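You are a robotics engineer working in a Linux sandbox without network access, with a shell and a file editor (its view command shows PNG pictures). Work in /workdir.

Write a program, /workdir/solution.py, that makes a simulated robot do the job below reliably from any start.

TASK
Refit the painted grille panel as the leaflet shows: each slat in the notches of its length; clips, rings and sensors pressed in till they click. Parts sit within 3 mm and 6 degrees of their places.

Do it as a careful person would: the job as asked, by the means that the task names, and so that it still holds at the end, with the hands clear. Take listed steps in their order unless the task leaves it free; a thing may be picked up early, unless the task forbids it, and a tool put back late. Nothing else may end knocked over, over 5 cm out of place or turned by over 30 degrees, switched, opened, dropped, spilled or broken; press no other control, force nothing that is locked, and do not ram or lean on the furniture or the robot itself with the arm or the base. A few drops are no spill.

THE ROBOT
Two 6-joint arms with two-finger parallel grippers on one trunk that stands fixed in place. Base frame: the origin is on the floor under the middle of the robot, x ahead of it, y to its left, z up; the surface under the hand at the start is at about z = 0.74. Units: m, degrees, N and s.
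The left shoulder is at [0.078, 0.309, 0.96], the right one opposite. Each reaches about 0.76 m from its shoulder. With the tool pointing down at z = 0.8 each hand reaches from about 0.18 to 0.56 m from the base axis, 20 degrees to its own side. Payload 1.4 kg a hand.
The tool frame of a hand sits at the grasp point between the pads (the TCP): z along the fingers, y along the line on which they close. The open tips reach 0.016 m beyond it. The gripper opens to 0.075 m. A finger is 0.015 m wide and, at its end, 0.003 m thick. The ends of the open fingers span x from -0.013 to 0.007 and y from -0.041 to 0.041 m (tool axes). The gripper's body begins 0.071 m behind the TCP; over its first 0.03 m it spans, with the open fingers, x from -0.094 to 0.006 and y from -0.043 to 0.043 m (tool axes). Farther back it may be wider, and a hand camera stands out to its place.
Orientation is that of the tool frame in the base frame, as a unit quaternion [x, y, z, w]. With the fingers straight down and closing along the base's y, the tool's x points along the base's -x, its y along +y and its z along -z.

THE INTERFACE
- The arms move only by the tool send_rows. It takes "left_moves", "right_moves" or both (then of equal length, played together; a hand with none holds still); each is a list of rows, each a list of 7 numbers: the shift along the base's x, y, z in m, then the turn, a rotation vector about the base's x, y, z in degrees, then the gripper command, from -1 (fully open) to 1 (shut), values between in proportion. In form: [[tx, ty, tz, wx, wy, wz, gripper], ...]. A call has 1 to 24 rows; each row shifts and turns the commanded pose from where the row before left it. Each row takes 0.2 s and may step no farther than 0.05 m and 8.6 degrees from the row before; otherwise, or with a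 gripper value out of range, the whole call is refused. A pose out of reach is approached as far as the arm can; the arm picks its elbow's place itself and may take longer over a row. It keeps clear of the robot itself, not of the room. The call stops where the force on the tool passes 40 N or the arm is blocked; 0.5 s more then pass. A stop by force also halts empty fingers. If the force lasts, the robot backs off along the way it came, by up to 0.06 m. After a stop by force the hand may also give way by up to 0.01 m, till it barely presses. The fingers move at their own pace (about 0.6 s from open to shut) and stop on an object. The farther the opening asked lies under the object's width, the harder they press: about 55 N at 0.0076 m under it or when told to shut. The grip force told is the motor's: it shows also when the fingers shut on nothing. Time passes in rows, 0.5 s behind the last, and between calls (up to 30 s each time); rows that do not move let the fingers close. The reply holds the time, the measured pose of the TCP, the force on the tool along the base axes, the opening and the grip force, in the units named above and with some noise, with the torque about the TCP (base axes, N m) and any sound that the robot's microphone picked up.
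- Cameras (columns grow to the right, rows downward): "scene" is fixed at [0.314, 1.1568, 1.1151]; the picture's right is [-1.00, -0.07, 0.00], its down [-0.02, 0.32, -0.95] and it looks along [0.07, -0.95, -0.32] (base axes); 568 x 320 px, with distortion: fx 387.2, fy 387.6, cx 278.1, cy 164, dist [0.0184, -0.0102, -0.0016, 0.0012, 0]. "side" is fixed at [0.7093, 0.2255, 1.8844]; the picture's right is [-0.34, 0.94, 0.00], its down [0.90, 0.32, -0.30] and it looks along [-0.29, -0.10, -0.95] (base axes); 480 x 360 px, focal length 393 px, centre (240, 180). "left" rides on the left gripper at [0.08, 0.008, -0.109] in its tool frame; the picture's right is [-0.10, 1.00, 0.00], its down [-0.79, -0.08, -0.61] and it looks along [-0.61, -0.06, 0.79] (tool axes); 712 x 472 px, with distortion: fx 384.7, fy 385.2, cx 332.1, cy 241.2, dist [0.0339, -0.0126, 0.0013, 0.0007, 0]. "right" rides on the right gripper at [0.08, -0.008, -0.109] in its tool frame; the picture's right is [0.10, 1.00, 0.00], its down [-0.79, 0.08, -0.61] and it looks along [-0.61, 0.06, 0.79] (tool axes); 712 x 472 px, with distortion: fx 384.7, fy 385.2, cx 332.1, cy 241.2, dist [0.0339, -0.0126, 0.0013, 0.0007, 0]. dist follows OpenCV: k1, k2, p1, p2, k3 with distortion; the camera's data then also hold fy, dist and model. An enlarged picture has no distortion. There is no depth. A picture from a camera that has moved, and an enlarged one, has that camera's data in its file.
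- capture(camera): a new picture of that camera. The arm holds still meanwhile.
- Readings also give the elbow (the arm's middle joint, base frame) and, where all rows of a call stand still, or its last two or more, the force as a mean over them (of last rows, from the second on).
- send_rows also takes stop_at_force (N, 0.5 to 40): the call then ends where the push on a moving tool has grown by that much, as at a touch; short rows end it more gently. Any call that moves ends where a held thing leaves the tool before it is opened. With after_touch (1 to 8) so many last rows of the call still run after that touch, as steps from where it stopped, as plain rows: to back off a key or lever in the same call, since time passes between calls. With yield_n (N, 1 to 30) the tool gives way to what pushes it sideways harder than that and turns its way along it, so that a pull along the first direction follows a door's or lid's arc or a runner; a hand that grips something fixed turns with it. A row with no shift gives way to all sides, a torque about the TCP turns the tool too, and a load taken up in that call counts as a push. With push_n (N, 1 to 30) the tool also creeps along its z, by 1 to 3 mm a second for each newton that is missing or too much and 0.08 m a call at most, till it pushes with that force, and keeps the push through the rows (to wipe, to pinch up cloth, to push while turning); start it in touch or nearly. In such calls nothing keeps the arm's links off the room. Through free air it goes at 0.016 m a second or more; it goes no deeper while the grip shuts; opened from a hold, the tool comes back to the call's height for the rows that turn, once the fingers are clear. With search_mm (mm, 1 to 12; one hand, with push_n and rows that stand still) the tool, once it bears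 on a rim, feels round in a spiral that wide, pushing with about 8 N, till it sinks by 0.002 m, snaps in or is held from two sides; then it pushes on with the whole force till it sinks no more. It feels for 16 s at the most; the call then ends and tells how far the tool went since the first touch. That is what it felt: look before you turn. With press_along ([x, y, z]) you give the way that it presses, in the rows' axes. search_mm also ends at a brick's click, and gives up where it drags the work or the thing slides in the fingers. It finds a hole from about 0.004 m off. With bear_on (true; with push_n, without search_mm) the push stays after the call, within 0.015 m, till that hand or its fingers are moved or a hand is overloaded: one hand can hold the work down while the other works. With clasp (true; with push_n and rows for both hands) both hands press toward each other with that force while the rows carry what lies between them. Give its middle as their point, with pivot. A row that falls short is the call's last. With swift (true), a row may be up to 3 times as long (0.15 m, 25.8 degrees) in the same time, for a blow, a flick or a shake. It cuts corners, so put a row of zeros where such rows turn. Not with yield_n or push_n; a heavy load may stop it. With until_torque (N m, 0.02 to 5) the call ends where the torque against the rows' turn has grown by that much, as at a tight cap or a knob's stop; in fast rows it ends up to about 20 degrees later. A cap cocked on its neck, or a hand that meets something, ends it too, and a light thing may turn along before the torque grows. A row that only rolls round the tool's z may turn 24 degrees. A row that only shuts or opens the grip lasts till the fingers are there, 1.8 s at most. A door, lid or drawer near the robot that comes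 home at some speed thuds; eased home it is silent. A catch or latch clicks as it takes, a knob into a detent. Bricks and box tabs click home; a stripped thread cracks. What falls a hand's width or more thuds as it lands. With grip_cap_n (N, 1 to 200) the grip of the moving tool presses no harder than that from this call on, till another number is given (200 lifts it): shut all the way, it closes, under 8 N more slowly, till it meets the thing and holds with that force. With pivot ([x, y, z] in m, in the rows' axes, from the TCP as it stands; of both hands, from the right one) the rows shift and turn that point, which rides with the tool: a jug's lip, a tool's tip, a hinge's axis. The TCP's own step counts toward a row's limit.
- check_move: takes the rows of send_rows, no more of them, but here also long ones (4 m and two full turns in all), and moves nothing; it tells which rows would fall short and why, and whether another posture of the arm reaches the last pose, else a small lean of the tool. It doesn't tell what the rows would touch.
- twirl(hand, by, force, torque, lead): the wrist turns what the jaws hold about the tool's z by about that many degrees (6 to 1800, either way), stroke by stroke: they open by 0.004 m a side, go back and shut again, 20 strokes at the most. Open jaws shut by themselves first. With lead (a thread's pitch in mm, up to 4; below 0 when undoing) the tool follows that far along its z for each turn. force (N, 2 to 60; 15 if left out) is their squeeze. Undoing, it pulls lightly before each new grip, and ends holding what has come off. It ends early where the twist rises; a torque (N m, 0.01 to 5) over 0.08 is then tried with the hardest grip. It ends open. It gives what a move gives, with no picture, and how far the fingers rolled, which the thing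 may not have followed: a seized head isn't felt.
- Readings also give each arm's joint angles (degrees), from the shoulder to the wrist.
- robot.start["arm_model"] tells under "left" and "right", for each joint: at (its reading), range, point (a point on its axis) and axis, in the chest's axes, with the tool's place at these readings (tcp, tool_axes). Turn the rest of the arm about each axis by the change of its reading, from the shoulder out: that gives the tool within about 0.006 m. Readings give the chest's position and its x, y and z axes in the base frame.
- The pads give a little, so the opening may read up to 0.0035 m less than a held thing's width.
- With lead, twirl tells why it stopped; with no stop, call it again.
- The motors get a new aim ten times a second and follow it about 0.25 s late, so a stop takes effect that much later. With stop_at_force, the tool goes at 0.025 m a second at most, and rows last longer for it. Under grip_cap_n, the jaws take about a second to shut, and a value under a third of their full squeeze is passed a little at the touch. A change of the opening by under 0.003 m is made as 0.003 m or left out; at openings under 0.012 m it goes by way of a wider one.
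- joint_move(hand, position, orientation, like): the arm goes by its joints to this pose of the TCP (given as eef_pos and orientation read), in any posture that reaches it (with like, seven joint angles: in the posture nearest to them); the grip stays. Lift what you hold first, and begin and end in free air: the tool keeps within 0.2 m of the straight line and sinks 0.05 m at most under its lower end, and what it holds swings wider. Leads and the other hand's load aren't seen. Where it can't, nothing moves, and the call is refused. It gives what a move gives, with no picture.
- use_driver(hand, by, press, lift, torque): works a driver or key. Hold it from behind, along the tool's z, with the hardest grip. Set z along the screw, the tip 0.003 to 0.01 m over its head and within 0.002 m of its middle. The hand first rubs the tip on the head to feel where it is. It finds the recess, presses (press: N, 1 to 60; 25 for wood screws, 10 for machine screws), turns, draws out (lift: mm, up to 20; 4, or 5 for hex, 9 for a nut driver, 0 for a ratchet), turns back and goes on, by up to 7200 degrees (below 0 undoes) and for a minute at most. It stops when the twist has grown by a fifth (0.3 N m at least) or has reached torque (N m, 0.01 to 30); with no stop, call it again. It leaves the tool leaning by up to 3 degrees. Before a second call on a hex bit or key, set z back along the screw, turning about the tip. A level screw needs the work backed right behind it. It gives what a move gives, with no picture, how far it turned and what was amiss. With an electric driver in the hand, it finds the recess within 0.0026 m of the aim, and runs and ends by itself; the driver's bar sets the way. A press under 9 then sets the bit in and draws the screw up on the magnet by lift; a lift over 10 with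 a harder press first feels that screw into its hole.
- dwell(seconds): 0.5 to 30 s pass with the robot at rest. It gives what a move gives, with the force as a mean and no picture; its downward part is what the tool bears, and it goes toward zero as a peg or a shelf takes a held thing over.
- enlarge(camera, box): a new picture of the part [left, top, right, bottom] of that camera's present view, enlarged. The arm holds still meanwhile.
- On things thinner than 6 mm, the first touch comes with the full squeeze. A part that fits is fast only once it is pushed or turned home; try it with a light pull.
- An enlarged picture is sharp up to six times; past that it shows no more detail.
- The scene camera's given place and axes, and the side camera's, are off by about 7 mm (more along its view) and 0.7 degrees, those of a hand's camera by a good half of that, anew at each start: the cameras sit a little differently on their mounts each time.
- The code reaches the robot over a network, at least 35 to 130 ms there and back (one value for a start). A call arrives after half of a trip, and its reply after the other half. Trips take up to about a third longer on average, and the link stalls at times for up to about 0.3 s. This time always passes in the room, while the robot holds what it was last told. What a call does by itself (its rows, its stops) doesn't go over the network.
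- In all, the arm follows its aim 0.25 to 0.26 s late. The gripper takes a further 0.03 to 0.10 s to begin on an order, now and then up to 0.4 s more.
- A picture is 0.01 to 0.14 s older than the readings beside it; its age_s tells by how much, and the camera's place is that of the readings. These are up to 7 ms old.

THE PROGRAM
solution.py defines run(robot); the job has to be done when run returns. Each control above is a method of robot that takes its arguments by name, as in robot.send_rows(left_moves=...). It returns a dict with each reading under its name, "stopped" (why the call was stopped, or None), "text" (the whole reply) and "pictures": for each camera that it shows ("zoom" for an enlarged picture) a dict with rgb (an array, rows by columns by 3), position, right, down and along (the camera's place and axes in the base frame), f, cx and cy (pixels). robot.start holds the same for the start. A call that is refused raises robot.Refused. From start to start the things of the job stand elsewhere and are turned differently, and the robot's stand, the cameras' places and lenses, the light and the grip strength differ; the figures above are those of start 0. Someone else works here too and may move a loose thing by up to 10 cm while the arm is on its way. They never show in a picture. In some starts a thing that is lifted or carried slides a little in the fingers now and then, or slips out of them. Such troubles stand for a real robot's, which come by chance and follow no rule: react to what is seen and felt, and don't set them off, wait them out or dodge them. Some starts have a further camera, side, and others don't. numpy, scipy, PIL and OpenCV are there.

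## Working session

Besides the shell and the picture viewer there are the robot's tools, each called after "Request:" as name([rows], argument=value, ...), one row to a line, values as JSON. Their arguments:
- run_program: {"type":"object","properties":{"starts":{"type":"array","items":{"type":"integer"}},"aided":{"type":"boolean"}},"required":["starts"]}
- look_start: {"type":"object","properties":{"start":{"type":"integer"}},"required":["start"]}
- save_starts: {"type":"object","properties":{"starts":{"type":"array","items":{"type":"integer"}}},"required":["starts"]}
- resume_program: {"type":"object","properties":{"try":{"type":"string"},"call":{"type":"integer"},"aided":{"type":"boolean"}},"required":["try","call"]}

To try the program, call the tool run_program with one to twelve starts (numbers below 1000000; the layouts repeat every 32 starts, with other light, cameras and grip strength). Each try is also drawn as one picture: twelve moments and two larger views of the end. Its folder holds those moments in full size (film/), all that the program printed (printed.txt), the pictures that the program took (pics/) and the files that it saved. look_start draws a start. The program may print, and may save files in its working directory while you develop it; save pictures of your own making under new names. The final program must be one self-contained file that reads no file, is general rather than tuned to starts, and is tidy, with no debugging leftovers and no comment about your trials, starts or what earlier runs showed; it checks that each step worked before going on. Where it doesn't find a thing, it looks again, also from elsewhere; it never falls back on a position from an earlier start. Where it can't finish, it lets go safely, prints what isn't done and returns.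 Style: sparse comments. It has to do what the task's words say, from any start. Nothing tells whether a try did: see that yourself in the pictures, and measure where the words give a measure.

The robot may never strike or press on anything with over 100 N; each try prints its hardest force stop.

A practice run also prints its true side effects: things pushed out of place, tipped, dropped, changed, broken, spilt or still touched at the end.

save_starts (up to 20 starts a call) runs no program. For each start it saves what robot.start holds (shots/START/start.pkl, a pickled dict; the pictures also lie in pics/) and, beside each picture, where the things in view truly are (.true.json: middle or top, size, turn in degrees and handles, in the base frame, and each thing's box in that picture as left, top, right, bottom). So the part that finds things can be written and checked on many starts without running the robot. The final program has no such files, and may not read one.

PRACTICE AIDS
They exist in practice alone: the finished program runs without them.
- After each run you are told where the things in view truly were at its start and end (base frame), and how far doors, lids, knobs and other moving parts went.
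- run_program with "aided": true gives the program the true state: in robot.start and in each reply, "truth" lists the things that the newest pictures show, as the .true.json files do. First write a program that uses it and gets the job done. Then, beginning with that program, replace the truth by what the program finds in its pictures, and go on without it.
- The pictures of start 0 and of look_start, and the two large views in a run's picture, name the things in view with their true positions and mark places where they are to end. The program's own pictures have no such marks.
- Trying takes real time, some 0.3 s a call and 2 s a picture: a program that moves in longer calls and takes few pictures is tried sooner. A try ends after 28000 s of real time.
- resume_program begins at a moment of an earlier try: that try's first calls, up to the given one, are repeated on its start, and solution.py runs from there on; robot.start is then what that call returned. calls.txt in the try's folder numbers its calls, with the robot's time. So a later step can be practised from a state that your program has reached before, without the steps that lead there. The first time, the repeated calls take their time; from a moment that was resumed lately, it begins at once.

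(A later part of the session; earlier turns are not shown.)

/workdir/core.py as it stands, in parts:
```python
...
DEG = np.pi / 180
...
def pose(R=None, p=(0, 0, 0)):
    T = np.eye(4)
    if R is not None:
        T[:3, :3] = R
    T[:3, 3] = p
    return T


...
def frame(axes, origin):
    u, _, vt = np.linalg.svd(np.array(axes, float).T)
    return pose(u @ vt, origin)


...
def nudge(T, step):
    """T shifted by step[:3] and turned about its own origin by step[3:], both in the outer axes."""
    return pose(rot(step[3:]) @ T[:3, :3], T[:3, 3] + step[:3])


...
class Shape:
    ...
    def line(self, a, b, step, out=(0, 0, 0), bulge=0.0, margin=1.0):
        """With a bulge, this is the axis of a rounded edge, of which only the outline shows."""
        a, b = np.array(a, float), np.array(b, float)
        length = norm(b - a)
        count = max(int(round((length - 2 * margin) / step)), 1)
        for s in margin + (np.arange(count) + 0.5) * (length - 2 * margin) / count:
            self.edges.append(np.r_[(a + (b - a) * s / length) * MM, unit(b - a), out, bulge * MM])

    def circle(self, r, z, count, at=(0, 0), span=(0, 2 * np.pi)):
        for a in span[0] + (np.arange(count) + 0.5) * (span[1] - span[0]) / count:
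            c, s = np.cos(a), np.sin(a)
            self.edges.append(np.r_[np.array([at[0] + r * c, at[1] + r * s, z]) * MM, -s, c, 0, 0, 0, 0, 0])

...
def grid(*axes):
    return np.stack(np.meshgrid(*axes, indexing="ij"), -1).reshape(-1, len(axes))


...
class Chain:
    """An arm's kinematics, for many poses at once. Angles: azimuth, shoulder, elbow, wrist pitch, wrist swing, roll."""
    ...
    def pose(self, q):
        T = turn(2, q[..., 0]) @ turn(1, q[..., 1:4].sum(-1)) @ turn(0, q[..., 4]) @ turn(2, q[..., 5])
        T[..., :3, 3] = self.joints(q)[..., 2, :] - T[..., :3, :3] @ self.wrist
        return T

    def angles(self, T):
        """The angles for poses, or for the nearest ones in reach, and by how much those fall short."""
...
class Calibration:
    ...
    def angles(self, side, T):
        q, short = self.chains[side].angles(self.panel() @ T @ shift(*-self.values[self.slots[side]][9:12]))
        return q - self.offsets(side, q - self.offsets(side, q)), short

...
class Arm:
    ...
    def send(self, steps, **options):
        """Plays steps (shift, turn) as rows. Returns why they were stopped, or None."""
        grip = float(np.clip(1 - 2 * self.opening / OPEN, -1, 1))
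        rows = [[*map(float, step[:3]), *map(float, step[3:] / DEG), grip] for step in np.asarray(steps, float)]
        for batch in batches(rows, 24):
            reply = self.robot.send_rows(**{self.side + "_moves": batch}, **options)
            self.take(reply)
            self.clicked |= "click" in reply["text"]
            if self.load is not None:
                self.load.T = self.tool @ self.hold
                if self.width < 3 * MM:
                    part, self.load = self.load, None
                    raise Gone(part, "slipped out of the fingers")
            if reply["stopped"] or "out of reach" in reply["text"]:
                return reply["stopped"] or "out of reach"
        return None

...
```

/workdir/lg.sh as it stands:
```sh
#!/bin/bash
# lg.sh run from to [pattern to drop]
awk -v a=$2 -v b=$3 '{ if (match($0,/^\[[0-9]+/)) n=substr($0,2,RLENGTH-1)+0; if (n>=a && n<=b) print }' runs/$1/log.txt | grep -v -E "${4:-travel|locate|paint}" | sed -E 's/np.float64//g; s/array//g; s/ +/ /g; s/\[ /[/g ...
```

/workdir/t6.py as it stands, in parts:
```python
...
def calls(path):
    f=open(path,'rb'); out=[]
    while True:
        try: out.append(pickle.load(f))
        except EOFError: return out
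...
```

View /workdir/tmp/a.png

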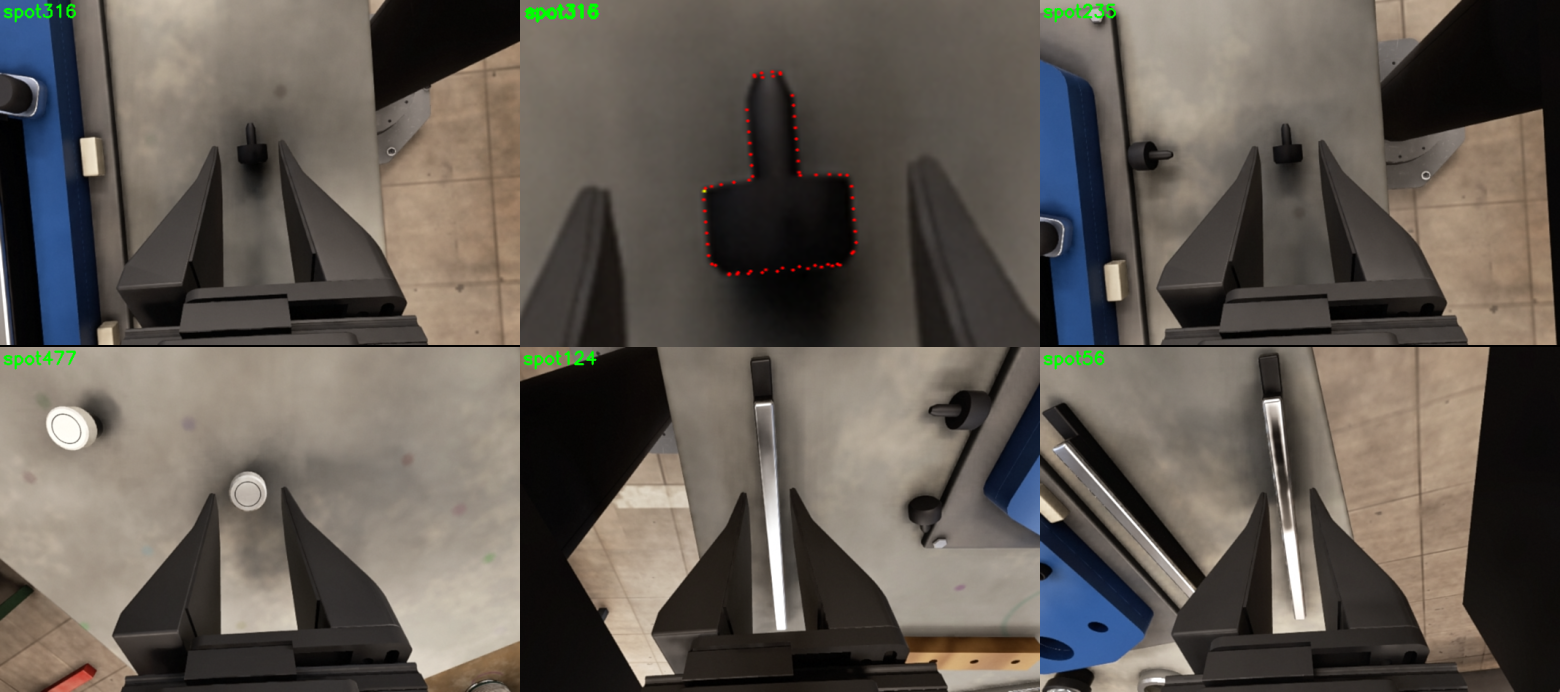

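View /workdir/tmp/b.png

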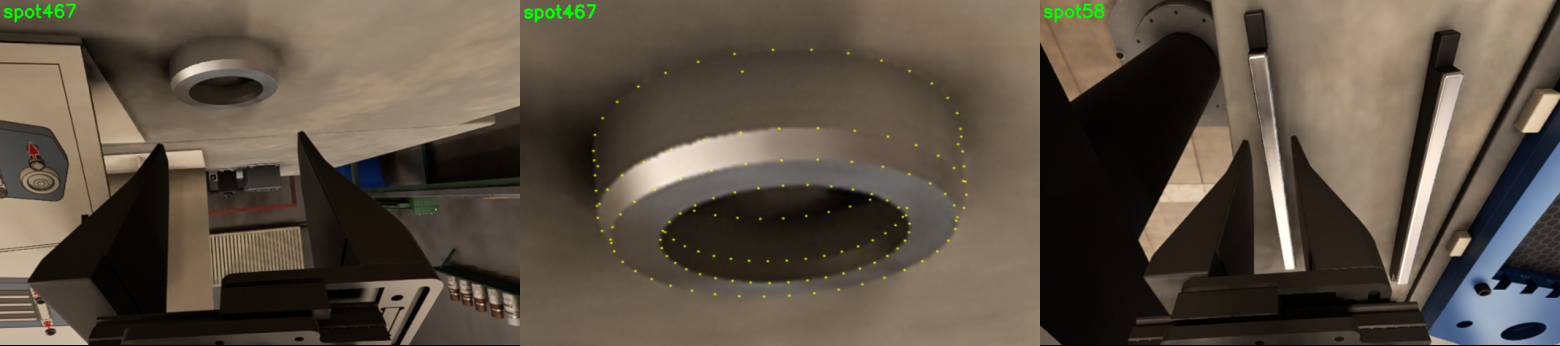

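```bash
cd /workdir && nproc && free -g | head -2 && W=230 ./lg.sh 013_start0 54 96 "locate|paint" && echo ---- && W=230 ./lg.sh 013_start1 100 222 "locate|paint|travel"
```

```text
2
               total        used        free      shared  buff/cache   available
Mem:               3           0           3           0           0           3
[54 111s] travel right [-294.0 -684.0 209.] miss [-0.4 3.4 0.6] [0.4 -0.4 -0.3] None
[55 116s] travel left [-212.0 -54.0 23.] miss [1.4 0.6 -0.1] [0.1 -0.2 -0.4] None
[56 116s] spot long slat 0.6 (0.69, 0.88, 122) moved [-3.0 -6.2 -0.] True
[56 116s] take left long slat cost 0.4 tilt (0, 0, -83) miss [1.3 -8.2 -0.6 0.1 -0.3 -1.2]
[59 119s] at part [-0.8 0.1 0.1 0.1 -0.2 0.1]
[60 120s] gripped 9.2
[62 121s] hold [(0.88, 56, ([-1.2, 0.3, -0.0 , 0.3, 0.1, -0.5])), (0.89, 83, ([-1.5, -0.4, 5.9, 0.8, 7.7, 0.3]))] width 9.2
[62 121s] truth-est [-3.6 0.5 0.4] z 0.776 tilt 0 est 0.8 yaw -1.0
[62 121s] put 0.0 (0, 0, -90)
[62 121s] present miss [227.6 110.2 13.3 -2.6 -0.8 -7.7]
[63 124s] GONE a long slat slipped out of the fingers [-81.0 -83.0 32.]
[63 124s] truth-est [-53.4 -16.4 -50.5] z 0.751 tilt 0 est 1.5 yaw -2.4
[65 130s] travel left [-81.0 -50.0 163.] miss [-0.1 1.1 0.4] [-0.2 0.0 0.6] None
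[67 134s] travel left [-116.0 -73.0 162.] miss [0.4 0.5 -1.3] [0.2 -0.6 -0.6] None
[68 134s] stock [('longest s', 0.8, -150, 136), ('long slat', 0.79, -131, -99), ('short sla', 0.76, -234, 139), ('shortest ', 0.66, -156, -165), ('side trim', 0.9, -115, -314), ('side trim', 0.89, -178, 447), ('push clip', 0.97, 1
[69 138s] travel left [-140.0 141.0 117.] miss [-0.2 0.3 -0.] [0.1 -0.2 -0.1] None
[70 138s] identify [('longest slat', 0.71, (1.0)), ('shortest slat', 0.62, (1.0)), ('long slat', 0.6, (1.0)), ('short slat', (0.59), (1.0))]
[70 138s] costs [[1.4]] 0 0 0
[70 138s] take left longest slat cost 1.4 tilt (0, 0, 85) miss [-17.1 -63.0 -94.0 7.8 -7.2 77.2]
[71 142s] travel left [-155.0 79.0 23.] miss [1.4 0.9 -0.2] [0.2 -0.5 0.5] None
[72 142s] spot longest slat 0.6 (0.6, 1.0, 93) moved [0.8 0.0 0.] True
[72 142s] take left longest slat cost 1.5 tilt (0, 0, 84) miss [1.2 -0.0 -0.9 0.0 -0.6 -0.2]
[74 144s] at part [-0.1 0.2 0.3 0.0 0.4 0.1]
[75 145s] gripped 9.2
[77 146s] hold [(0.82, 54, ([0.2, -0.2, 0.2, -0.0 , -0.1, -0.3])), (0.84, 67, ([0.1, 0.1, 2.9, 0.8, 4.9, -0.5]))] width 9.2
[77 146s] truth-est [-2.0 1.3 1.] z 0.775 tilt 0 est 0.1 yaw 0.1
[77 146s] put 1.2 (0, 0, -90)
[77 146s] present miss [195.0 -22.8 14.5 0.3 -3.4 -174.5]
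[79 154s] travel left [39.0 56.0 31.] miss [-1.1 0.8 -1.3] [0.0 0.3 0.] None
[80 154s] hold [(0.73, 37, ([-0.1, 0.3, 0.0 , 0.1, 0.0 , -0.3])), (0.85, 44, ([-0.5, -0.5, 6.3, 1.7, 7.9, 0.5]))] width 9.2
[80 154s] truth-est [-3.1 0.2 1.] z 0.793 tilt 2 est 2.8 yaw -0.7
[80 154s] present miss [-0.8 -0.3 -1.5 0.1 0.2 -0.4]
[84 161s] laid [3.8 0.6 3.0 0.3 -2.4 0.] pads 5.3 [-3.0 0.2 -0.5]
[84 161s] truth-est [-3.4 0.3 1.8] z 0.779 tilt 2 est 2.6 yaw -0.3
[85 166s] laid [0.7 0.2 1.5 0.3 0.0 -0.] pads 1.5 [1.4 -1.1 11.3]
[85 166s] truth-est [-3.9 -0.2 5.2] z 0.776 tilt 3 est 0.2 yaw -1.3
[86 167s] HEIGHT longest slat 1.5
[89 172s] travel left [14.0 8.0 119.] miss [-1.8 1.2 -1.1] [-0.2 -0.2 0.2] None
[90 172s] SITS longest slat 0.73 63 1.0 0.98 off 3.1 [-0.6 0.2 2.5 0.1 4.1 0.1] True
[90 172s] truth-est [-2.8 0.1 1.6] z 0.771 tilt 0 est 0.3 yaw -0.3
[91 174s] travel left [-121.0 -94.0 117.] miss [-1.1 -0.4 -1.3] [-0.1 0.0 0.1] None
[92 174s] identify [('long slat', 0.76, (1.0)), ('short slat', (0.57), (1.0)), ('longest slat', (0.56), (1.0)), ('shortest slat', (0.56), (1.0))]
[92 174s] costs [[0.4]] 0 0 0
[92 174s] take left long slat cost 0.4 tilt (0, 0, -88) miss [-13.2 47.4 -95.0 -6.6 -8.3 -96.7]
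[93 179s] travel left [-133.0 -47.0 23.] miss [1.6 1.3 -1.7] [0.0 -0.1 -0.4] None
[94 179s] spot long slat 0.59 (0.73, 0.81, 119) moved [-0.7 0.1 -0.] True
[94 179s] take left long slat cost 0.6 tilt (0, 1, -88) miss [1.4 -0.3 -2.0 0.2 -0.5 -0.9]
----
[100 181s] SITS long slat 0.61 64 1.0 0.98 off 2.7 [-0.6 0.1 2.4 -0.0 2.5 -0.] True
[100 181s] truth-est [-0.9 -12.6 1.8] z 0.771 tilt 0 est 0.3 yaw -1.4
[102 183s] identify [('longest slat', 0.75, (1.0)), ('short slat', 0.64, (1.0)), ('long slat', 0.63, (1.0)), ('shortest slat', (0.62), (1.0))]
[102 183s] costs [[1.7]] 0 0 0
[102 183s] take left longest slat cost 1.7 tilt (18, 0, -100) miss [3.2 62.9 -93.6 -23.7 -20.5 -102.6]
[104 188s] spot longest slat 0.56 (0.61, 0.92, 77) moved [-0.0 -1.6 -0.1] True
[104 188s] take left longest slat cost 1.8 tilt (18, 0, -100) miss [1.8 -2.5 -2.8 0.1 -0.4 0.5]
[107 191s] at part [0.3 0.1 0.7 -0.2 0.1 -0.3]
[108 192s] gripped 9.5
[110 193s] hold [(0.67, 50, ([0.3, 0.0 , 0.3, 0.1, -0.2, -0.1])), (0.85, 50, ([-0.1, -0.1, 3.1, -0.3, 0.4, -0.1]))] width 9.5
[110 193s] truth-est [1.9 -8.6 0.6] z 0.775 tilt 0 est 0.8 yaw -1.0
[110 193s] put 1.3 (18, 0, -90)
[110 193s] present miss [177.5 -99.9 14.0 -2.8 -0.2 9.4]
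[111 196s] GONE a longest slat slipped out of the fingers [40.0 -2.0 23.]
[111 196s] truth-est [-0.6 -12.6 -20.2] z 0.771 tilt 0 est 2.1 yaw -1.4
[115 201s] stock [('short sla', 0.93, 38, -27), ('shortest ', 0.78, -172, -168), ('side trim', 0.92, -67, -311), ('side trim', 0.73, -77, 323), ('push clip', 0.95, -132, -219), ('push clip', 0.92, 27, -463), ('push clip', 0.92, 11
[117 206s] identify [('shortest slat', 0.0, 0.0), ('short slat', 0.0, 0.0), ('long slat', 0.0, 0.0), ('longest slat', 0.0, 0.0)]
[117 206s] GONE a short slat isn't where it was [38.0 -27.0 -19.]
[117 206s] truth-est [-51.9 13.5 21.9] z 0.771 tilt 0 est 0.2 yaw -1.4
[122 219s] stock [('longest s', 0.87, 15, 47), ('shortest ', 0.78, -172, -168), ('side trim', 0.92, -67, -311), ('side trim', 0.73, -77, 323), ('push clip', 0.95, -132, -219), ('push clip', 0.92, 27, -463), ('push clip', 0.92, 113
[125 231s] identify [('shortest slat', 0.0, 0.0), ('short slat', 0.0, 0.0), ('long slat', 0.0, 0.0), ('longest slat', 0.0, 0.0)]
[125 231s] GONE a longest slat isn't where it was [15.0 47.0 -19.]
[125 231s] truth-est [26.0 -60.6 22.7] z 0.771 tilt 0 est 0.4 yaw -1.3
[129 238s] stock [('short sla', 0.8, 45, -17), ('shortest ', 0.78, -172, -168), ('side trim', 0.92, -67, -311), ('side trim', 0.73, -77, 323), ('push clip', 0.95, -132, -219), ('push clip', 0.92, 27, -463), ('push clip', 0.92, 113
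[131 242s] identify [('shortest slat', 0.0, 0.0), ('short slat', 0.0, 0.0), ('long slat', 0.0, 0.0), ('longest slat', 0.0, 0.0)]
[131 242s] GONE a short slat isn't where it was [45.0 -17.0 -19.]
[131 242s] truth-est [-57.7 4.2 22.8] z 0.771 tilt 0 est 0.4 yaw -1.4
[135 247s] stock [('shortest ', 0.78, -172, -168), ('longest s', 0.68, 26, -39), ('side trim', 0.92, -67, -311), ('side trim', 0.73, -77, 323), ('push clip', 0.95, -132, -219), ('push clip', 0.92, 27, -463), ('push clip', 0.92, 11
[137 255s] identify [('shortest slat', (0.46), (1.0)), ('long slat', (0.31), (1.0)), ('longest slat', (0.29), (1.0)), ('short slat', (0.08), (1.0))]
[137 255s] costs [[1.4]] 0 0 0
[137 255s] take left shortest slat cost 1.4 tilt (0, -1, -94) miss [32.5 46.2 -90.0 -16.0 13.9 66.9]
[139 259s] spot shortest slat 0.71 (0.71, 1.0, 93) moved [-0.9 -2.8 0.] True
[139 259s] take left shortest slat cost 1.6 tilt (0, -2, -94) miss [-2.1 -1.4 -2.4 -0.2 0.3 0.9]
[141 261s] at part [0.0 0.9 -0.4 0.2 0.2 -0.1]
[142 262s] gripped 9.5
[144 263s] hold [(0.87, 54, ([-0.1, 0.3, 0.0 , 0.1, 0.1, -0.2])), (0.86, 54, ([0.0 , -0.0 , 1.8, 0.9, 5.4, 0.5]))] width 9.5
[144 263s] truth-est [-3.6 -8.0 1.5] z 0.774 tilt 1 est 2.2 yaw -1.4
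[144 263s] put 1.2 (0, 0, -90)
[144 263s] present miss [130.7 166.8 15.4 -2.7 -1.7 3.]
[146 267s] hold [(0.72, 30, ([-0.6, -0.0 , -0.0 , 0.1, 0.0 , -0.4])), (0.74, 32, ([0.2, 0.1, -0.3, 0.2, 2.1, -0.1]))] width 9.5
[146 267s] truth-est [-0.7 -9.8 1.2] z 0.792 tilt 1 est 2.7 yaw -1.7
[146 267s] present miss [0.3 3.5 -2.1 0.1 -0.2 -0.4]
[151 275s] laid [3.8 0.7 5.9 0.3 -2.7 0.1] pads 8.5 [-2.5 1.4 1.5]
[151 275s] truth-est [-1.4 -10.6 1.2] z 0.78 tilt 1 est 2.7 yaw -2.4
[152 280s] laid [2.2 1.0 2.0 0.3 -0.5 0.1] pads 2.4 [-2.8 0.6 6.2]
[152 280s] truth-est [-1.7 -10.8 4.7] z 0.776 tilt 3 est 0.5 yaw -2.5
[153 281s] HEIGHT shortest slat 2.4
[157 287s] SITS shortest slat 0.54 60 1.0 0.99 off 7.2 [0.3 0.3 4.4 -1.5 -1.1 0.2] True
[157 287s] truth-est [0.5 -12.8 7.5] z 0.776 tilt 3 est 0.4 yaw -2.3
[159 288s] identify [('shortest slat', 0.0, 0.0), ('short slat', 0.0, 0.0), ('long slat', 0.0, 0.0), ('longest slat', 0.0, 0.0)]
[159 288s] GONE a longest slat isn't where it was [26.0 -39.0 -19.]
[159 288s] truth-est [12.3 26.0 22.8] z 0.771 tilt 0 est 0.5 yaw -1.2
[164 302s] stock [('long slat', 0.79, 17, 34), ('side trim', 0.92, -67, -311), ('side trim', 0.73, -77, 323), ('push clip', 0.95, -132, -219), ('push clip', 0.92, 27, -463), ('push clip', 0.92, 113, -271), ('push clip', 0.89, -185
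[167 313s] identify [('shortest slat', 0.0, 0.0), ('short slat', 0.0, 0.0), ('long slat', 0.0, 0.0), ('longest slat', 0.0, 0.0)]
[167 313s] GONE a long slat isn't where it was [17.0 34.0 -19.]
[167 313s] truth-est [-3.4 -46.0 23.4] z 0.771 tilt 0 est 0.5 yaw -1.2
[171 321s] stock [('long slat', 0.8, 44, -21), ('side trim', 0.92, -67, -311), ('side trim', 0.73, -77, 323), ('push clip', 0.95, -132, -219), ('push clip', 0.92, 27, -463), ('push clip', 0.92, 113, -271), ('push clip', 0.89, -185
[173 324s] identify [('shortest slat', 0.0, 0.0), ('short slat', 0.0, 0.0), ('long slat', 0.0, 0.0), ('longest slat', 0.0, 0.0)]
[173 324s] GONE a long slat isn't where it was [44.0 -21.0 -19.]
[173 324s] truth-est [-31.6 8.5 23.5] z 0.771 tilt 0 est 0.5 yaw -1.4
[177 330s] stock [('longest s', 0.65, 26, -39), ('side trim', 0.92, -67, -311), ('side trim', 0.73, -77, 323), ('push clip', 0.95, -132, -219), ('push clip', 0.92, 27, -463), ('push clip', 0.92, 113, -271), ('push clip', 0.89, -18
[179 336s] identify [('shortest slat', 0.0, 0.0), ('short slat', 0.0, 0.0), ('long slat', 0.0, 0.0), ('longest slat', 0.0, 0.0)]
[179 336s] GONE a longest slat isn't where it was [26.0 -39.0 -19.]
[179 336s] truth-est [12.6 25.6 23.6] z 0.771 tilt 0 est 0.6 yaw -1.2
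[184 350s] stock [('short sla', 0.77, 17, 36), ('side trim', 0.92, -67, -311), ('side trim', 0.73, -77, 323), ('push clip', 0.95, -132, -219), ('push clip', 0.92, 27, -463), ('push clip', 0.92, 113, -271), ('push clip', 0.89, -185
[187 362s] identify [('shortest slat', 0.0, 0.0), ('short slat', 0.0, 0.0), ('long slat', 0.0, 0.0), ('longest slat', 0.0, 0.0)]
[187 362s] GONE a short slat isn't where it was [17.0 36.0 -19.]
[187 362s] truth-est [-28.5 -47.9 23.6] z 0.771 tilt 0 est 0.5 yaw -1.2
[191 370s] stock [('long slat', 0.79, 44, -21), ('side trim', 0.92, -67, -311), ('side trim', 0.73, -77, 323), ('push clip', 0.95, -132, -219), ('push clip', 0.92, 27, -463), ('push clip', 0.92, 113, -271), ('push clip', 0.89, -18
[193 373s] identify [('shortest slat', 0.0, 0.0), ('short slat', 0.0, 0.0), ('long slat', 0.0, 0.0), ('longest slat', 0.0, 0.0)]
[193 373s] GONE a long slat isn't where it was [44.0 -21.0 -19.]
[193 373s] truth-est [-31.9 8.4 23.9] z 0.771 tilt 0 est 0.5 yaw -1.4
[197 379s] stock [('longest s', 0.65, -4, -46), ('side trim', 0.92, -67, -311), ('side trim', 0.73, -77, 323), ('push clip', 0.95, -132, -219), ('push clip', 0.92, 27, -463), ('push clip', 0.92, 113, -271), ('push clip', 0.89, -18
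[199 386s] identify [('shortest slat', 0.0, 0.0), ('short slat', 0.0, 0.0), ('long slat', 0.0, 0.0), ('longest slat', 0.0, 0.0)]
[199 386s] GONE a longest slat isn't where it was [-4.0 -46.0 -19.]
[199 386s] truth-est [42.4 33.2 23.7] z 0.771 tilt 0 est 0.5 yaw -1.2
[204 399s] stock [('short sla', 0.71, -40, 49), ('side trim', 0.92, -67, -311), ('side trim', 0.73, -77, 323), ('push clip', 0.95, -132, -219), ('push clip', 0.92, 27, -463), ('push clip', 0.92, 113, -271), ('push clip', 0.89, -18
[207 410s] identify [('shortest slat', 0.0, 0.0), ('short slat', 0.0, 0.0), ('long slat', 0.0, 0.0), ('longest slat', 0.0, 0.0)]
[207 410s] GONE a short slat isn't where it was [-40.0 49.0 -19.]
[207 410s] truth-est [29.2 -60.0 23.7] z 0.771 tilt 0 est 0.5 yaw -0.9
[211 416s] stock [('longest s', 0.57, -27, 4), ('side trim', 0.92, -67, -311), ('side trim', 0.73, -77, 323), ('push clip', 0.95, -132, -219), ('push clip', 0.92, 27, -463), ('push clip', 0.92, 113, -271), ('push clip', 0.89, -185
[213 420s] identify [('shortest slat', 0.0, 0.0), ('short slat', 0.0, 0.0), ('long slat', 0.0, 0.0), ('longest slat', 0.0, 0.0)]
[213 420s] GONE a longest slat isn't where it was [-27.0 4.0 -19.]
[213 420s] truth-est [66.5 -16.3 23.9] z 0.771 tilt 0 est 0.6 yaw -1.9
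[217 427s] stock [('longest s', 0.71, -39, -15), ('side trim', 0.92, -67, -311), ('side trim', 0.73, -77, 323), ('push clip', 0.95, -132, -219), ('push clip', 0.92, 27, -463), ('push clip', 0.92, 113, -271), ('push clip', 0.89, -1
[217 427s] costs [[4.1, 2.0], [2.0, 2.0]] 0 1 1
[217 427s] take right side trim cost 2.0 tilt (30, 0, 11) miss [245.5 280.8 -186.8 -7.1 -22.2 62.1]
[220 438s] spot side trim 0.18 (0.18, 1.0, 105) moved [12.1 -0.6 0.] True
[220 438s] GONE a side trim isn't where it was [-67.0 -311.0 -22.]
[220 438s] truth-est [59.7 0.7 4.3] z 0.748 tilt 0 est 0.6 yaw -0.9
```

```bash
cd /workdir && cat calls.py t6.py; ls runs/013_start1 | head -30; ls runs/013_start1/pics | wc -l; ls runs/013_start1/film; sed -n 108,116p runs/013_start1/calls.txt | cut -c1-400
```

```text
from t6 import *
run,a,b=sys.argv[1],int(sys.argv[2]),int(sys.argv[3])
C=calls(f'runs/{run}/calls.pkl'); off=int(sys.argv[4]) if len(sys.argv)>4 else 0
for n,(name,k,r) in enumerate(C):
    if a<=n+off<=b:
        side='left' if 'left_moves' in k else 'right' if 'right_moves' in k else None
        if not side: print(n+off,name,k,r.get('text','')[:100] if name!='capture' else ''); continue
        rows=np.array(k[side+'_moves']); extra={a:b for a,b in r.items() if not a.startswith(('left','right','chest')) and a not in('text','pictures','truth')}
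        print(n+off,side[0],len(rows),(rows[:,:3].sum(0)*1000).round(1),round(rows[-1,6],2),{a:b for a,b in k.items() if 'moves' not in a},r[side+'_eef_pos'],'F',r[side+'_contact_force'],'w',r[side+'_gripper_width'],r[side+'_grip_force'],extra)
from core import *
import pickle,sys
def calls(path):
    f=open(path,'rb'); out=[]
    while True:
        try: out.append(pickle.load(f))
        except EOFError: return out
if __name__=='__main__':
  np.set_printoptions(suppress=True,linewidth=200,precision=2)
  for s in (0,1):
    C=calls(f'runs/010_start{s}/calls.pkl'); st=C[0][2]
    chest=frame(st["chest axes"],st["chest position"])
    side='left'; ch=Chain(st['arm_model'][side],chest)
    if s==0: print(ch.limits/DEG, ch.links, ch.wrist)
    rd=lambda r: pose(Rotation.from_quat(r[side+'_orientation']).as_matrix(),r[side+'_eef_pos'])
    cmd=rd(st)
    for name,k,r in C[1:]:
        if name=='send_rows' and side+'_moves' in k:
            qs=[ch.angles(cmd)[0]]
            for row in k[side+'_moves']:
                cmd=nudge(cmd,np.r_[row[:3],np.array(row[3:6])*DEG]); qs.append(ch.angles(cmd)[0])
            q=ch.angles(rd(r))[0]
            print(len(qs)-1,'lag',(qs[-1]-q)/DEG,'last',((qs[-1]-qs[max(-3,-len(qs))])/DEG).round(0),'mm',gap(rd(r),cmd)[:3]/MM)
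calls.pkl
calls.txt
film
film.png
hold110.pkl
hold144.pkl
hold146.pkl
hold231.pkl
hold233.pkl
hold253.pkl
hold255.pkl
hold273.pkl
hold275.pkl
hold295.pkl
hold297.pkl
hold309.pkl
hold311.pkl
hold316.pkl
hold318.pkl
hold345.pkl
hold347.pkl
hold361.pkl
hold363.pkl
hold371.pkl
hold377.pkl
hold64.pkl
hold66.pkl
hold87.pkl
hold89.pkl
ident102.pkl
254
00_0s.png
01_22s.png
02_63s.png
03_89s.png
04_130s.png
05_164s.png
06_241s.png
07_302s.png
08_386s.png
09_482s.png
10_677s.png
11_785s.png
108 191.7 s send_rows
109 192.8 s send_rows
110 192.9 s capture
111 196.1 s send_rows
112 197.6 s send_rows
113 197.6 s capture
114 201.4 s send_rows
115 201.5 s capture
116 205.9 s send_rows
```

```bash
cd /workdir && python3 - <<'E'
from t6 import *
for run,n in (('013_start0',63),('013_start1',111),('013_start3',298)):
    C=calls(f'runs/{run}/calls.pkl')
    for m in range(n-3,n+1):
        name,k,r=C[m]
        print(run,m,name,{a:(len(b) if 'moves' in a else b) for a,b in k.items()}, r.get('time'), r.get('stopped'), [l for l in r.get('text','').splitlines() if not l.startswith(('left_e','left_o','left_j','left_t','right','chest','time'))])
E
W=230 ./lg.sh 013_start3 276 312 "locate|paint"; W=230 ./lg.sh 013_start1 355 390 "locate|paint"
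```

```text
013_start0 60 send_rows {'left_moves': 1} 120.2 None ['left_contact_force: [1.0, 0.1, 0.5]', 'left_mean force: [0.98, -0.64, 0.24]', 'left_gripper_width: 0.0092', 'left_grip_force: 55.0', "left joints allow a turn about the tool's z of: [80.0, -170.0]"]
013_start0 61 send_rows {'left_moves': 3} 121.4 None ['left_contact_force: [0.7, 0.6, -1.8]', 'left_gripper_width: 0.0092', 'left_grip_force: 54.9', "left joints allow a turn about the tool's z of: [80.0, -170.0]"]
013_start0 62 capture {'camera': 'left'} None None ['taken']
013_start0 63 send_rows {'left_moves': 12} 123.7 stopped in row 7 (left hand): the held thing left the tool; the commanded pose is now the measured one ['left_contact_force: [-2.1, 1.5, 1.0]', 'left_gripper_width: 0.0', 'left_grip_force: 42.0', "left joints allow a turn about the tool's z of: [50.0, -190.0]", 'stopped in row 7 (left hand): the held thing left the tool; the commanded pose is now the measured one']
013_start1 108 send_rows {'left_moves': 1} 191.7 None ['left_contact_force: [-0.2, -0.5, -0.2]', 'left_mean force: [-0.63, 0.34, 0.38]', 'left_gripper_width: 0.0095', 'left_grip_force: 53.9', "left joints allow a turn about the tool's z of: [20.0, -220.0]"]
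013_start1 109 send_rows {'left_moves': 3} 192.8 None ['left_contact_force: [0.3, 0.2, -2.2]', 'left_gripper_width: 0.0095', 'left_grip_force: 54.1', "left joints allow a turn about the tool's z of: [20.0, -220.0]"]
013_start1 110 capture {'camera': 'left'} None None ['taken']
013_start1 111 send_rows {'left_moves': 11} 196.1 stopped in row 11 (left hand): the held thing left the tool; the commanded pose is now the measured one ['left_contact_force: [1.5, 0.3, 0.8]', 'left_gripper_width: 0.0', 'left_grip_force: 41.8', "left joints allow a turn about the tool's z of: [40.0, -20.0]", 'stopped in row 11 (left hand): the held thing left the tool; the commanded pose is now the measured one']
013_start3 295 send_rows {'right_moves': 1} 528.8 None ['left_contact_force: [0.0, -0.2, 0.5]', 'left_gripper_width: 0.0', 'left_grip_force: 45.3']
013_start3 296 send_rows {'right_moves': 1} 529.6 None ['left_contact_force: [0.0, -1.0, -0.2]', 'left_gripper_width: 0.0', 'left_grip_force: 44.7']
013_start3 297 send_rows {'right_moves': 1} 530.4 None ['left_contact_force: [-0.3, 0.3, 0.4]', 'left_gripper_width: 0.0', 'left_grip_force: 45.1']
013_start3 298 send_rows {'right_moves': 4, 'push_n': 8, 'press_along': [0, 0, -1], 'search_mm': 4} 548.8 None ['left_contact_force: [-0.1, -0.6, -0.3]', 'left_mean force: [-0.05, -0.02, -0.06]', 'left_gripper_width: 0.0', 'left_grip_force: 45.1', 'the right tool went since the first touch: [-0.0018, 0.0031, -0.0014]']
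[276 492s] stock [('push clip', 0.91, 81, -518), ('push clip', 0.91, -110, -184), ('push clip', 0.87, -214, -411), ('fog light', 0.9, 138, 194), ('fog light', 0.85, 133, -46), ('fog light', 0.71, 89, -324), ('fog light', 0.44, 250
[276 492s] costs [[inf, inf, 8.4], [13.6, inf, 12.6], [10.9, 19.4, 10.9]] 0 2 1
[276 492s] take right push clip cost 8.4 tilt (43, 0, -93) miss [304.7 -153.7 -143.6 -12.8 97.0 129.7]
[278 503s] travel right [85.0 -500.0 23.] miss [-0.3 -2.7 0.7] [-0.3 -0.4 0.1] None
[279 503s] spot push clip 0.83 (0.83, 1.0, 51) moved [4.9 16.1 -1.] False
[279 503s] take right push clip cost 19.7 tilt (-30, 8, -101) miss [-10.8 -18.1 1.1 71.0 -19.1 -6.5]
[280 507s] travel right [76.0 -516.0 24.] miss [1.2 -0.8 0.4] [-0.0 -0.3 0.4] None
[281 507s] spot push clip 0.92 (0.92, 1.0, 74) moved [-2.8 -10.5 0.9] False
[281 507s] take right push clip cost 22.0 tilt (39, 8, -113) miss [5.5 21.6 -0.4 -65.6 19.1 -9.3]
[282 511s] travel right [83.0 -493.0 23.] miss [3.1 0.3 -0.4] [-0.5 -0.0 -0.3] None
[283 511s] spot push clip 0.87 (0.87, 1.0, 50) moved [-0.5 -1.6 -1.8] False
[283 511s] take right push clip cost 8.1 tilt (36, 8, -111) miss [-0.1 -1.3 -1.4 2.5 -0.9 0.5]
[287 516s] at part [0.1 -0.3 0.6 -0.3 -0.2 -0.2]
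[288 517s] gripped 17.9
[290 518s] hold [(0.94, 19, ([0.2, -0.1, -0.7, 0.0 , -0.7, 0.])), (0.99, 19, ([0.8, -0.1, -2.0 , 0.0 , 1.7, 0.]))] width 17.9
[290 518s] truth-est [0.6 1.3 -1.5] z 0.771 tilt 90 est 87.9 yaw 
[290 518s] put 0.2 (-52, 0, 142)
[290 518s] present miss [-152.6 406.1 30.7 37.8 -91.4 -81.3]
[292 527s] travel right [-65.0 -90.0 44.] miss [2.9 0.4 -0.3] [-0.1 0.2 0.2] None
[293 527s] hold [(0.82, 15, ([0.0 , 0.0 , -0.1, 0.0 , -0.1, 0.])), (0.88, 15, ([1.0 , 0.0 , -2.1, 0.1, 3.6, 0.1]))] width 17.9
[293 527s] truth-est [0.9 0.9 0.5] z 0.797 tilt 3 est 0.4 yaw 
[293 527s] present miss [1.8 2.9 -0.8 -0.3 0.1 0.2]
[297 530s] over [0.5 1.1 17.4 -0.0 -0.2 -0.2]
[298 549s] press 8 {'search_mm': 4} ['the right tool went since the first touch: [-0.0018, 0.0031, -0.0014]'] [-5.3 -6.2 10.9]
[298 549s] pressed [-2.0 5.5 -4.1 -5.2 -3.6 -0.2] False
[298 549s] truth-est [1.1 -1.7 5.2] z 0.777 tilt 4 est 6.2 yaw 
[298 549s] HEIGHT push clip -4.1
[300 551s] push right 0.0 (0, 0, 110)
[301 554s] travel right [-57.0 -96.0 53.] miss [0.8 0.0 0.8] [0.1 -0.1 -0.2] None
[302 554s] SITS push clip 0.25 43 1.0 0.99 off 6.4 [-0.1 0.1 6.2 0.1 -1.1 0.] True
[302 554s] truth-est [-2.7 3.1 24.2] z 0.799 tilt 54 est 0.2 yaw 
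[305 557s] press 27 {} [] [-3.5 -0.1 21.3]
[305 557s] pushed [-0.7 -0.3 0.8 -0.2 -0.1 -0.3] False
[305 557s] truth-est [-2.7 5.1 11.2] z 0.786 tilt 55 est 0.2 yaw 
[307 558s] SITS push clip 0.52 25 1.0 1.0 off 5.6 [-0.8 -0.5 5.0 1.1 -1.6 -0.] True
[307 558s] truth-est [-1.7 3.1 11.1] z 0.786 tilt 55 est 0.2 yaw 
[307 558s] costs [[13.6, inf], [10.9, 19.4]] 0 0 0
[307 558s] staging left 168 5.7 2.0 [-220.0 -248.]
[307 558s] staging right 168 5.7 2.0 [-180.0 148.]
[307 558s] take left push clip cost 2.6 tilt (49, 0, 30) miss [173.3 -569.2 -183.6 32.7 -30.3 -24.4]
[309 566s] travel right [-293.0 -586.0 211.] miss [-1.5 -5.0 0.2] [0.4 0.2 -0.2] None
[310 572s] travel left [-113.0 -185.0 22.] miss [-0.9 -0.9 -2.] [0.2 -0.3 -0.1] None
[311 572s] spot push clip 0.68 (0.68, 1.0, 52) moved [-0.3 -2.4 -0.1] True
[311 572s] take left push clip cost 2.9 tilt (48, 0, 32) miss [1.3 -1.3 -0.8 0.1 -0.2 1.5]
[355 675s] spot push clip 0.81 (0.82, 0.99, 71) moved [3.2 5.9 2.7] False
[355 675s] take left push clip cost 2.4 tilt (-36, 0, 90) miss [3.4 4.1 4.0 -0.4 -0.0 0.5]
[358 679s] at part [0.1 0.2 -0.5 -0.1 0.2 -0.2]
[359 680s] gripped 17.4
[361 681s] hold [(0.89, 53, ([2.0 , 0.3, -0.8, -0.1, 1.4, 0.1])), (0.87, 53, ([2.3, 0.3, -1.4, -0.1, 1.5, 0.2]))] width 17.4
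[361 681s] truth-est [4.1 -7.1 3.1] z 0.774 tilt 90 est 91.6 yaw 
[361 681s] put 0.2 (55, 0, 0)
[361 681s] present miss [244.3 -0.0 29.3 70.7 -70.4 -68.9]
[362 686s] travel left [48.0 124.0 43.] miss [0.4 0.2 -3.7] [0.2 -0.4 -0.] None
[363 686s] hold [(0.86, 53, ([0.2, 0.1, -0.3, 0.0 , 0.2, -0.1])), (0.86, 53, ([0.5, 0.2, -0.7, 0.1, 0.2, -0.2]))] width 17.4
[363 686s] truth-est [8.9 -11.9 7.] z 0.798 tilt 1 est 1.4 yaw 
[363 686s] present miss [3.1 -0.0 -3.0 0.1 -0.7 0.1]
[367 690s] over [-0.6 1.0 15.6 -0.2 -0.1 0.]
[368 701s] press 8 {'search_mm': 4} ['the left tool went since the first touch: [0.0005, 0.0014, -0.0073]', 'stopped in row 4 (left hand): it sank and bears again, or is held from two sides; the commanded pose is now the measured 
[368 701s] pressed [3.9 -0.5 7.6 -1.0 -11.1 1.4] False
[368 701s] truth-est [2.7 -11.6 8.5] z 0.785 tilt 27 est 10.4 yaw 
[368 701s] HEIGHT push clip 7.6
[369 702s] put 0.0 (56, 0, 10)
[369 702s] present miss [-0.8 -0.8 -3.0 0.1 9.7 8.7]
[370 704s] travel left [48.0 122.0 43.] miss [-0.6 -0.6 -1.3] [0.0 0.1 0.1] None
[371 704s] hold [(0.3, 49, ([0.6, -0.4, 0.2, 0.1, 0.3, -0.1])), (0.48, 43, ([1.0 , -0.4, -4.8, 0.7, -19.3, -0.5]))] width 17.4
[371 704s] truth-est [2.3 -12.0 9.6] z 0.798 tilt 38 est 1.1 yaw 
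[371 704s] present miss [-0.4 -0.1 -0.4 0.2 -0.3 0.2]
[373 706s] over [-0.0 -0.3 16.2 -0.1 -0.0 -0.]
[374 712s] press 8 {'search_mm': 4} ['the left tool went since the first touch: [0.0084, 0.0008, -0.0038]', 'stopped in row 4 (left hand): it sank and bears again, or is held from two sides; the commanded pose is now the measured 
[374 712s] pressed [12.7 0.3 7.7 -0.1 -5.4 1.3] False
[374 712s] truth-est [-1.6 -13.8 11.6] z 0.787 tilt 59 est 4.7 yaw 
[374 712s] HEIGHT push clip 7.7
[375 714s] put 0.0 (56, 0, 10)
[375 714s] present miss [-8.5 -0.7 -2.6 0.0 4.0 -1.2]
[376 715s] travel left [48.0 123.0 44.] miss [0.5 1.4 -2.6] [0.2 0.2 -0.] None
[377 715s] hold [(0.2, 52, ([-0.3, 0.1, 0.1, -0.0 , -0.4, 0.1])), (0.44, 47, ([-1.3, 0.5, -0.1, -0.0 , 25.9, 0.5]))] width 17.4
[377 715s] SLID
[377 715s] truth-est [5.0 -12.3 10.5] z 0.803 tilt 64 est 26.5 yaw 
[377 715s] put inf (89, 0, 155)
[377 715s] put back: a push clip can't be put in place with this hold
[378 721s] travel left [-197.0 123.0 20.] miss [-1.2 -0.7 0.7] [-0.1 0.2 -0.3] None
[382 725s] GONE a push clip was put back [-198.0 107.0 -12.]
[382 725s] truth-est [2.2 5.0 -1.2] z 0.752 tilt 180 est 118.3 yaw 
[383 728s] travel left [-202.0 101.0 165.] miss [-0.1 -1.3 -0.3] [0.4 -0.1 -0.3] None
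[385 733s] travel left [-209.0 238.0 115.] miss [0.2 1.3 0.4] [0.0 0.2 0.2] None
[386 733s] stock [('longest s', 0.71, -39, -15), ('push clip', 0.79, -200, 117), ('push clip', 0.49, -86, 65), ('fog light', 0.89, 116, -218), ('fog light', 0.89, 162, 304), ('fog light', 0.69, 4, 489), ('fog light', 0.63, -87, -5
[386 733s] costs [[3.6, inf], [10.9, inf]] 0 0 0
[386 733s] take left push clip cost 3.6 tilt (-35, 0, 92) miss [11.0 -102.8 -89.8 -5.8 94.9 150.3]
[388 742s] travel left [-200.0 133.0 24.] miss [-1.5 0.2 -0.4] [-0.3 -0.2 0.3] None
[389 742s] spot push clip 0.23 (0.31, 0.73, 56) moved [-5.7 2.2 -0.2] False
[389 742s] GONE a push clip isn't where it was [-200.0 117.0 -20.]
[389 742s] truth-est [4.8 -4.8 5.6] z 0.752 tilt 180 est 94.7 yaw 
[390 745s] travel left [-204.0 110.0 165.] miss [1.1 1.5 0.6] [0.4 -0.2 -0.7] None
```

```bash
cd /workdir && cat > t13.py <<'E'
from t6 import *
import matplotlib; matplotlib.use('Agg'); import matplotlib.pyplot as plt
np.set_printoptions(suppress=True,linewidth=200,precision=2)
fig,ax=plt.subplots(4,6,figsize=(20,11))
for s in range(4):
    C=calls(f'runs/013_start{s}/calls.pkl'); st=C[0][2]
    chest=frame(st["chest axes"],st["chest position"])
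    for side,col in (('left','b'),('right','r')):
        ch=Chain(st['arm_model'][side],chest)
        rd=lambda r: pose(Rotation.from_quat(r[side+'_orientation']).as_matrix(),r[side+'_eef_pos'])
        cmd=rd(st); prev=ch.angles(cmd)[0]; D=[]; valid=True
        for name,k,r in C[1:]:
            if name=='send_rows' and side+'_moves' in k:
                qs=[ch.angles(cmd)[0]]
                for row in k[side+'_moves']:
                    cmd=nudge(cmd,np.r_[row[:3],np.array(row[3:6])*DEG]); qs.append(ch.angles(cmd)[0])
                q=ch.angles(rd(r))[0]
                if 'commanded pose is now' in r['text']: cmd=rd(r); valid=True
                elif 'push_n' in k or 'out of reach' in r['text']: valid=False
                elif valid and len(qs)<=4 and np.abs(r[side+'_contact_force']).max()<5: D.append(np.r_[q-prev,qs[-1]-q]/DEG)
                prev=q
        D=np.array(D)
        for j in range(6): ax[s,j].plot(np.arcsinh(D[:,j]*10),D[:,6+j],col+'.'); ax[s,j].grid(True); ax[s,j].set_ylim(-1,1)
plt.tight_layout(); plt.savefig('tmp/a.png',dpi=75)
E
python3 t13.py; grep -h -i "body" runs/013_start1/log.txt | head; python3 - <<'E'
import sys; sys.path.insert(0,'/workdir')
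from t6 import *
C=calls('/workdir/runs/013_start1/calls.pkl')
for n,(name,k,r) in enumerate(C):
    if 'body' in r.get('text',''): print(n,r['text'][-420:],r['left_eef_pos'],r['left_joint angles'],r['left_elbow'])
E
```

```text
406 on: [0.461, 0.887, -0.02, 0.038]
right_contact_force: [-0.2, -0.3, -0.6]
right_torque: [0.0, -0.03, 0.03]
right_gripper_width: 0.0255
right_grip_force: 0.1
right_joint angles: [-54.9, -4.1, 0.0, 107.7, 71.5, 90.0, 0.0]
right_elbow: [0.0609, -0.3011, 1.223]
left joints allow a turn about the tool's z of: [0.0, -120.0]
chest position: [0.0001, 0.0, 0.9602]
chest axes: [[1.0, 0.0, 0.0], [0.0, 1.0, 0.0], [0.0, 0.0, 1.0]] [0.2109, 0.2401, 0.9328] [28.2, -27.9, 0.0, 135.6, 58.9, 97.9, 6.1] [-0.0312, 0.349, 1.1932]
407 ion: [0.461, 0.887, -0.02, 0.038]
right_contact_force: [0.1, -0.1, 0.1]
right_torque: [-0.02, 0.02, 0.03]
right_gripper_width: 0.0255
right_grip_force: 0.1
right_joint angles: [-54.9, -4.1, 0.0, 107.7, 71.5, 90.0, 0.0]
right_elbow: [0.0609, -0.3011, 1.223]
left joints allow a turn about the tool's z of: [0.0, -120.0]
chest position: [0.0001, 0.0, 0.9602]
chest axes: [[1.0, 0.0, 0.0], [0.0, 1.0, 0.0], [0.0, 0.0, 1.0]] [0.2109, 0.2401, 0.9328] [28.2, -27.9, 0.0, 135.6, 58.9, 97.9, 6.1] [-0.0312, 0.349, 1.1932]
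408 tion: [0.461, 0.887, -0.02, 0.038]
right_contact_force: [1.1, -0.1, 0.1]
right_torque: [0.01, 0.01, 0.02]
right_gripper_width: 0.0255
right_grip_force: 0.1
right_joint angles: [-54.9, -4.1, 0.0, 107.7, 71.5, 90.0, 0.0]
right_elbow: [0.0609, -0.3011, 1.223]
left joints allow a turn about the tool's z of: [0.0, -120.0]
chest position: [0.0001, 0.0, 0.9602]
chest axes: [[1.0, 0.0, 0.0], [0.0, 1.0, 0.0], [0.0, 0.0, 1.0]] [0.2109, 0.2401, 0.9328] [28.2, -27.9, 0.0, 135.6, 58.9, 97.9, 6.1] [-0.0312, 0.349, 1.1932]Traceback (most recent call last):
  File "/workdir/t13.py", line 2, in <module>
    import matplotlib; matplotlib.use('Agg'); import matplotlib.pyplot as plt
    ^^^^^^^^^^^^^^^^^
ModuleNotFoundError: No module named 'matplotlib'
```

```bash
cd /workdir && cat > plot.py <<'E'
import numpy as np,cv2
def panel(series,xl,yl,w=260,h=220,title=''):
    im=np.full((h,w,3),255,np.uint8)
    X=lambda x:((np.asarray(x)-xl[0])/(xl[1]-xl[0])*w).astype(int); Y=lambda y:(h-(np.asarray(y)-yl[0])/(yl[1]-yl[0])*h).astype(int)
    for f in (.25,.5,.75): cv2.line(im,(int(w*f),0),(int(w*f),h),(210,)*3); cv2.line(im,(0,int(h*f)),(w,int(h*f)),(210,)*3)
    for x,y,c in series:
        for a,b in zip(X(x),Y(y)): cv2.circle(im,(int(a),int(b)),2,c,-1)
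    cv2.rectangle(im,(0,0),(w-1,h-1),(0,0,0)); cv2.putText(im,title,(3,12),0,.4,(0,0,0)); return im
def save(rows,f): cv2.imwrite(f,np.vstack([np.hstack(r) for r in rows]))
E
python3 - <<'E'
s=open('/workdir/t13.py').read()
s=s.replace("import matplotlib; matplotlib.use('Agg'); import matplotlib.pyplot as plt","import plot").replace("fig,ax=plt.subplots(4,6,figsize=(20,11))","ax=[[[] for j in range(6)] for s in range(4)]")
s=s.replace("('left','b'),('right','r')","('left',(255,0,0)),('right',(0,0,255))")
s=s.replace("ax[s,j].plot(np.arcsinh(D[:,j]*10),D[:,6+j],col+'.'); ax[s,j].grid(True); ax[s,j].set_ylim(-1,1)","ax[s][j].append((np.arcsinh(D[:,j]*10),D[:,6+j],col))")
s=s.replace("plt.tight_layout(); plt.savefig('tmp/a.png',dpi=75)","plot.save([[plot.panel(a,(-6,6),(-1,1)) for a in r] for r in ax],'tmp/a.png')")
open('/workdir/t13.py','w').write(s)
E
python3 t13.py; python3 - <<'E'
import sys; sys.path.insert(0,'/workdir')
from t6 import *
C=calls('/workdir/runs/013_start1/calls.pkl')
print(C[406][2]['text'][:700]); print(C[406][2]['left_orientation'])
E
```

```text
time: 783.5
left_eef_pos: [0.2109, 0.2401, 0.9328]
left_orientation: [0.182, 0.974, 0.031, 0.131]
left_contact_force: [-0.8, -0.2, 0.0]
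left_torque: [0.02, 0.01, 0.03]
left_gripper_width: 0.0
left_grip_force: 41.5
left_joint angles: [28.2, -27.9, 0.0, 135.6, 58.9, 97.9, 6.1]
left_elbow: [-0.0312, 0.349, 1.1932]
left hand out of reach, approached as far as the arm can: row 7 (row 7: the arm would meet the robot's body; short by 0.011 m and 6.0 degrees)
right_eef_pos: [0.192, -0.4882, 0.9807]
right_orientation: [0.461, 0.887, -0.02, 0.038]
right_contact_force: [-0.2, -0.3, -0.6]
right_torque: [0.0, -0.03, 0.03]
right_gripper_width: 0.0255
right_grip_force: 0.1
right_joint angles: [-54.9, -4.1,
[0.182, 0.974, 0.031, 0.131]
```

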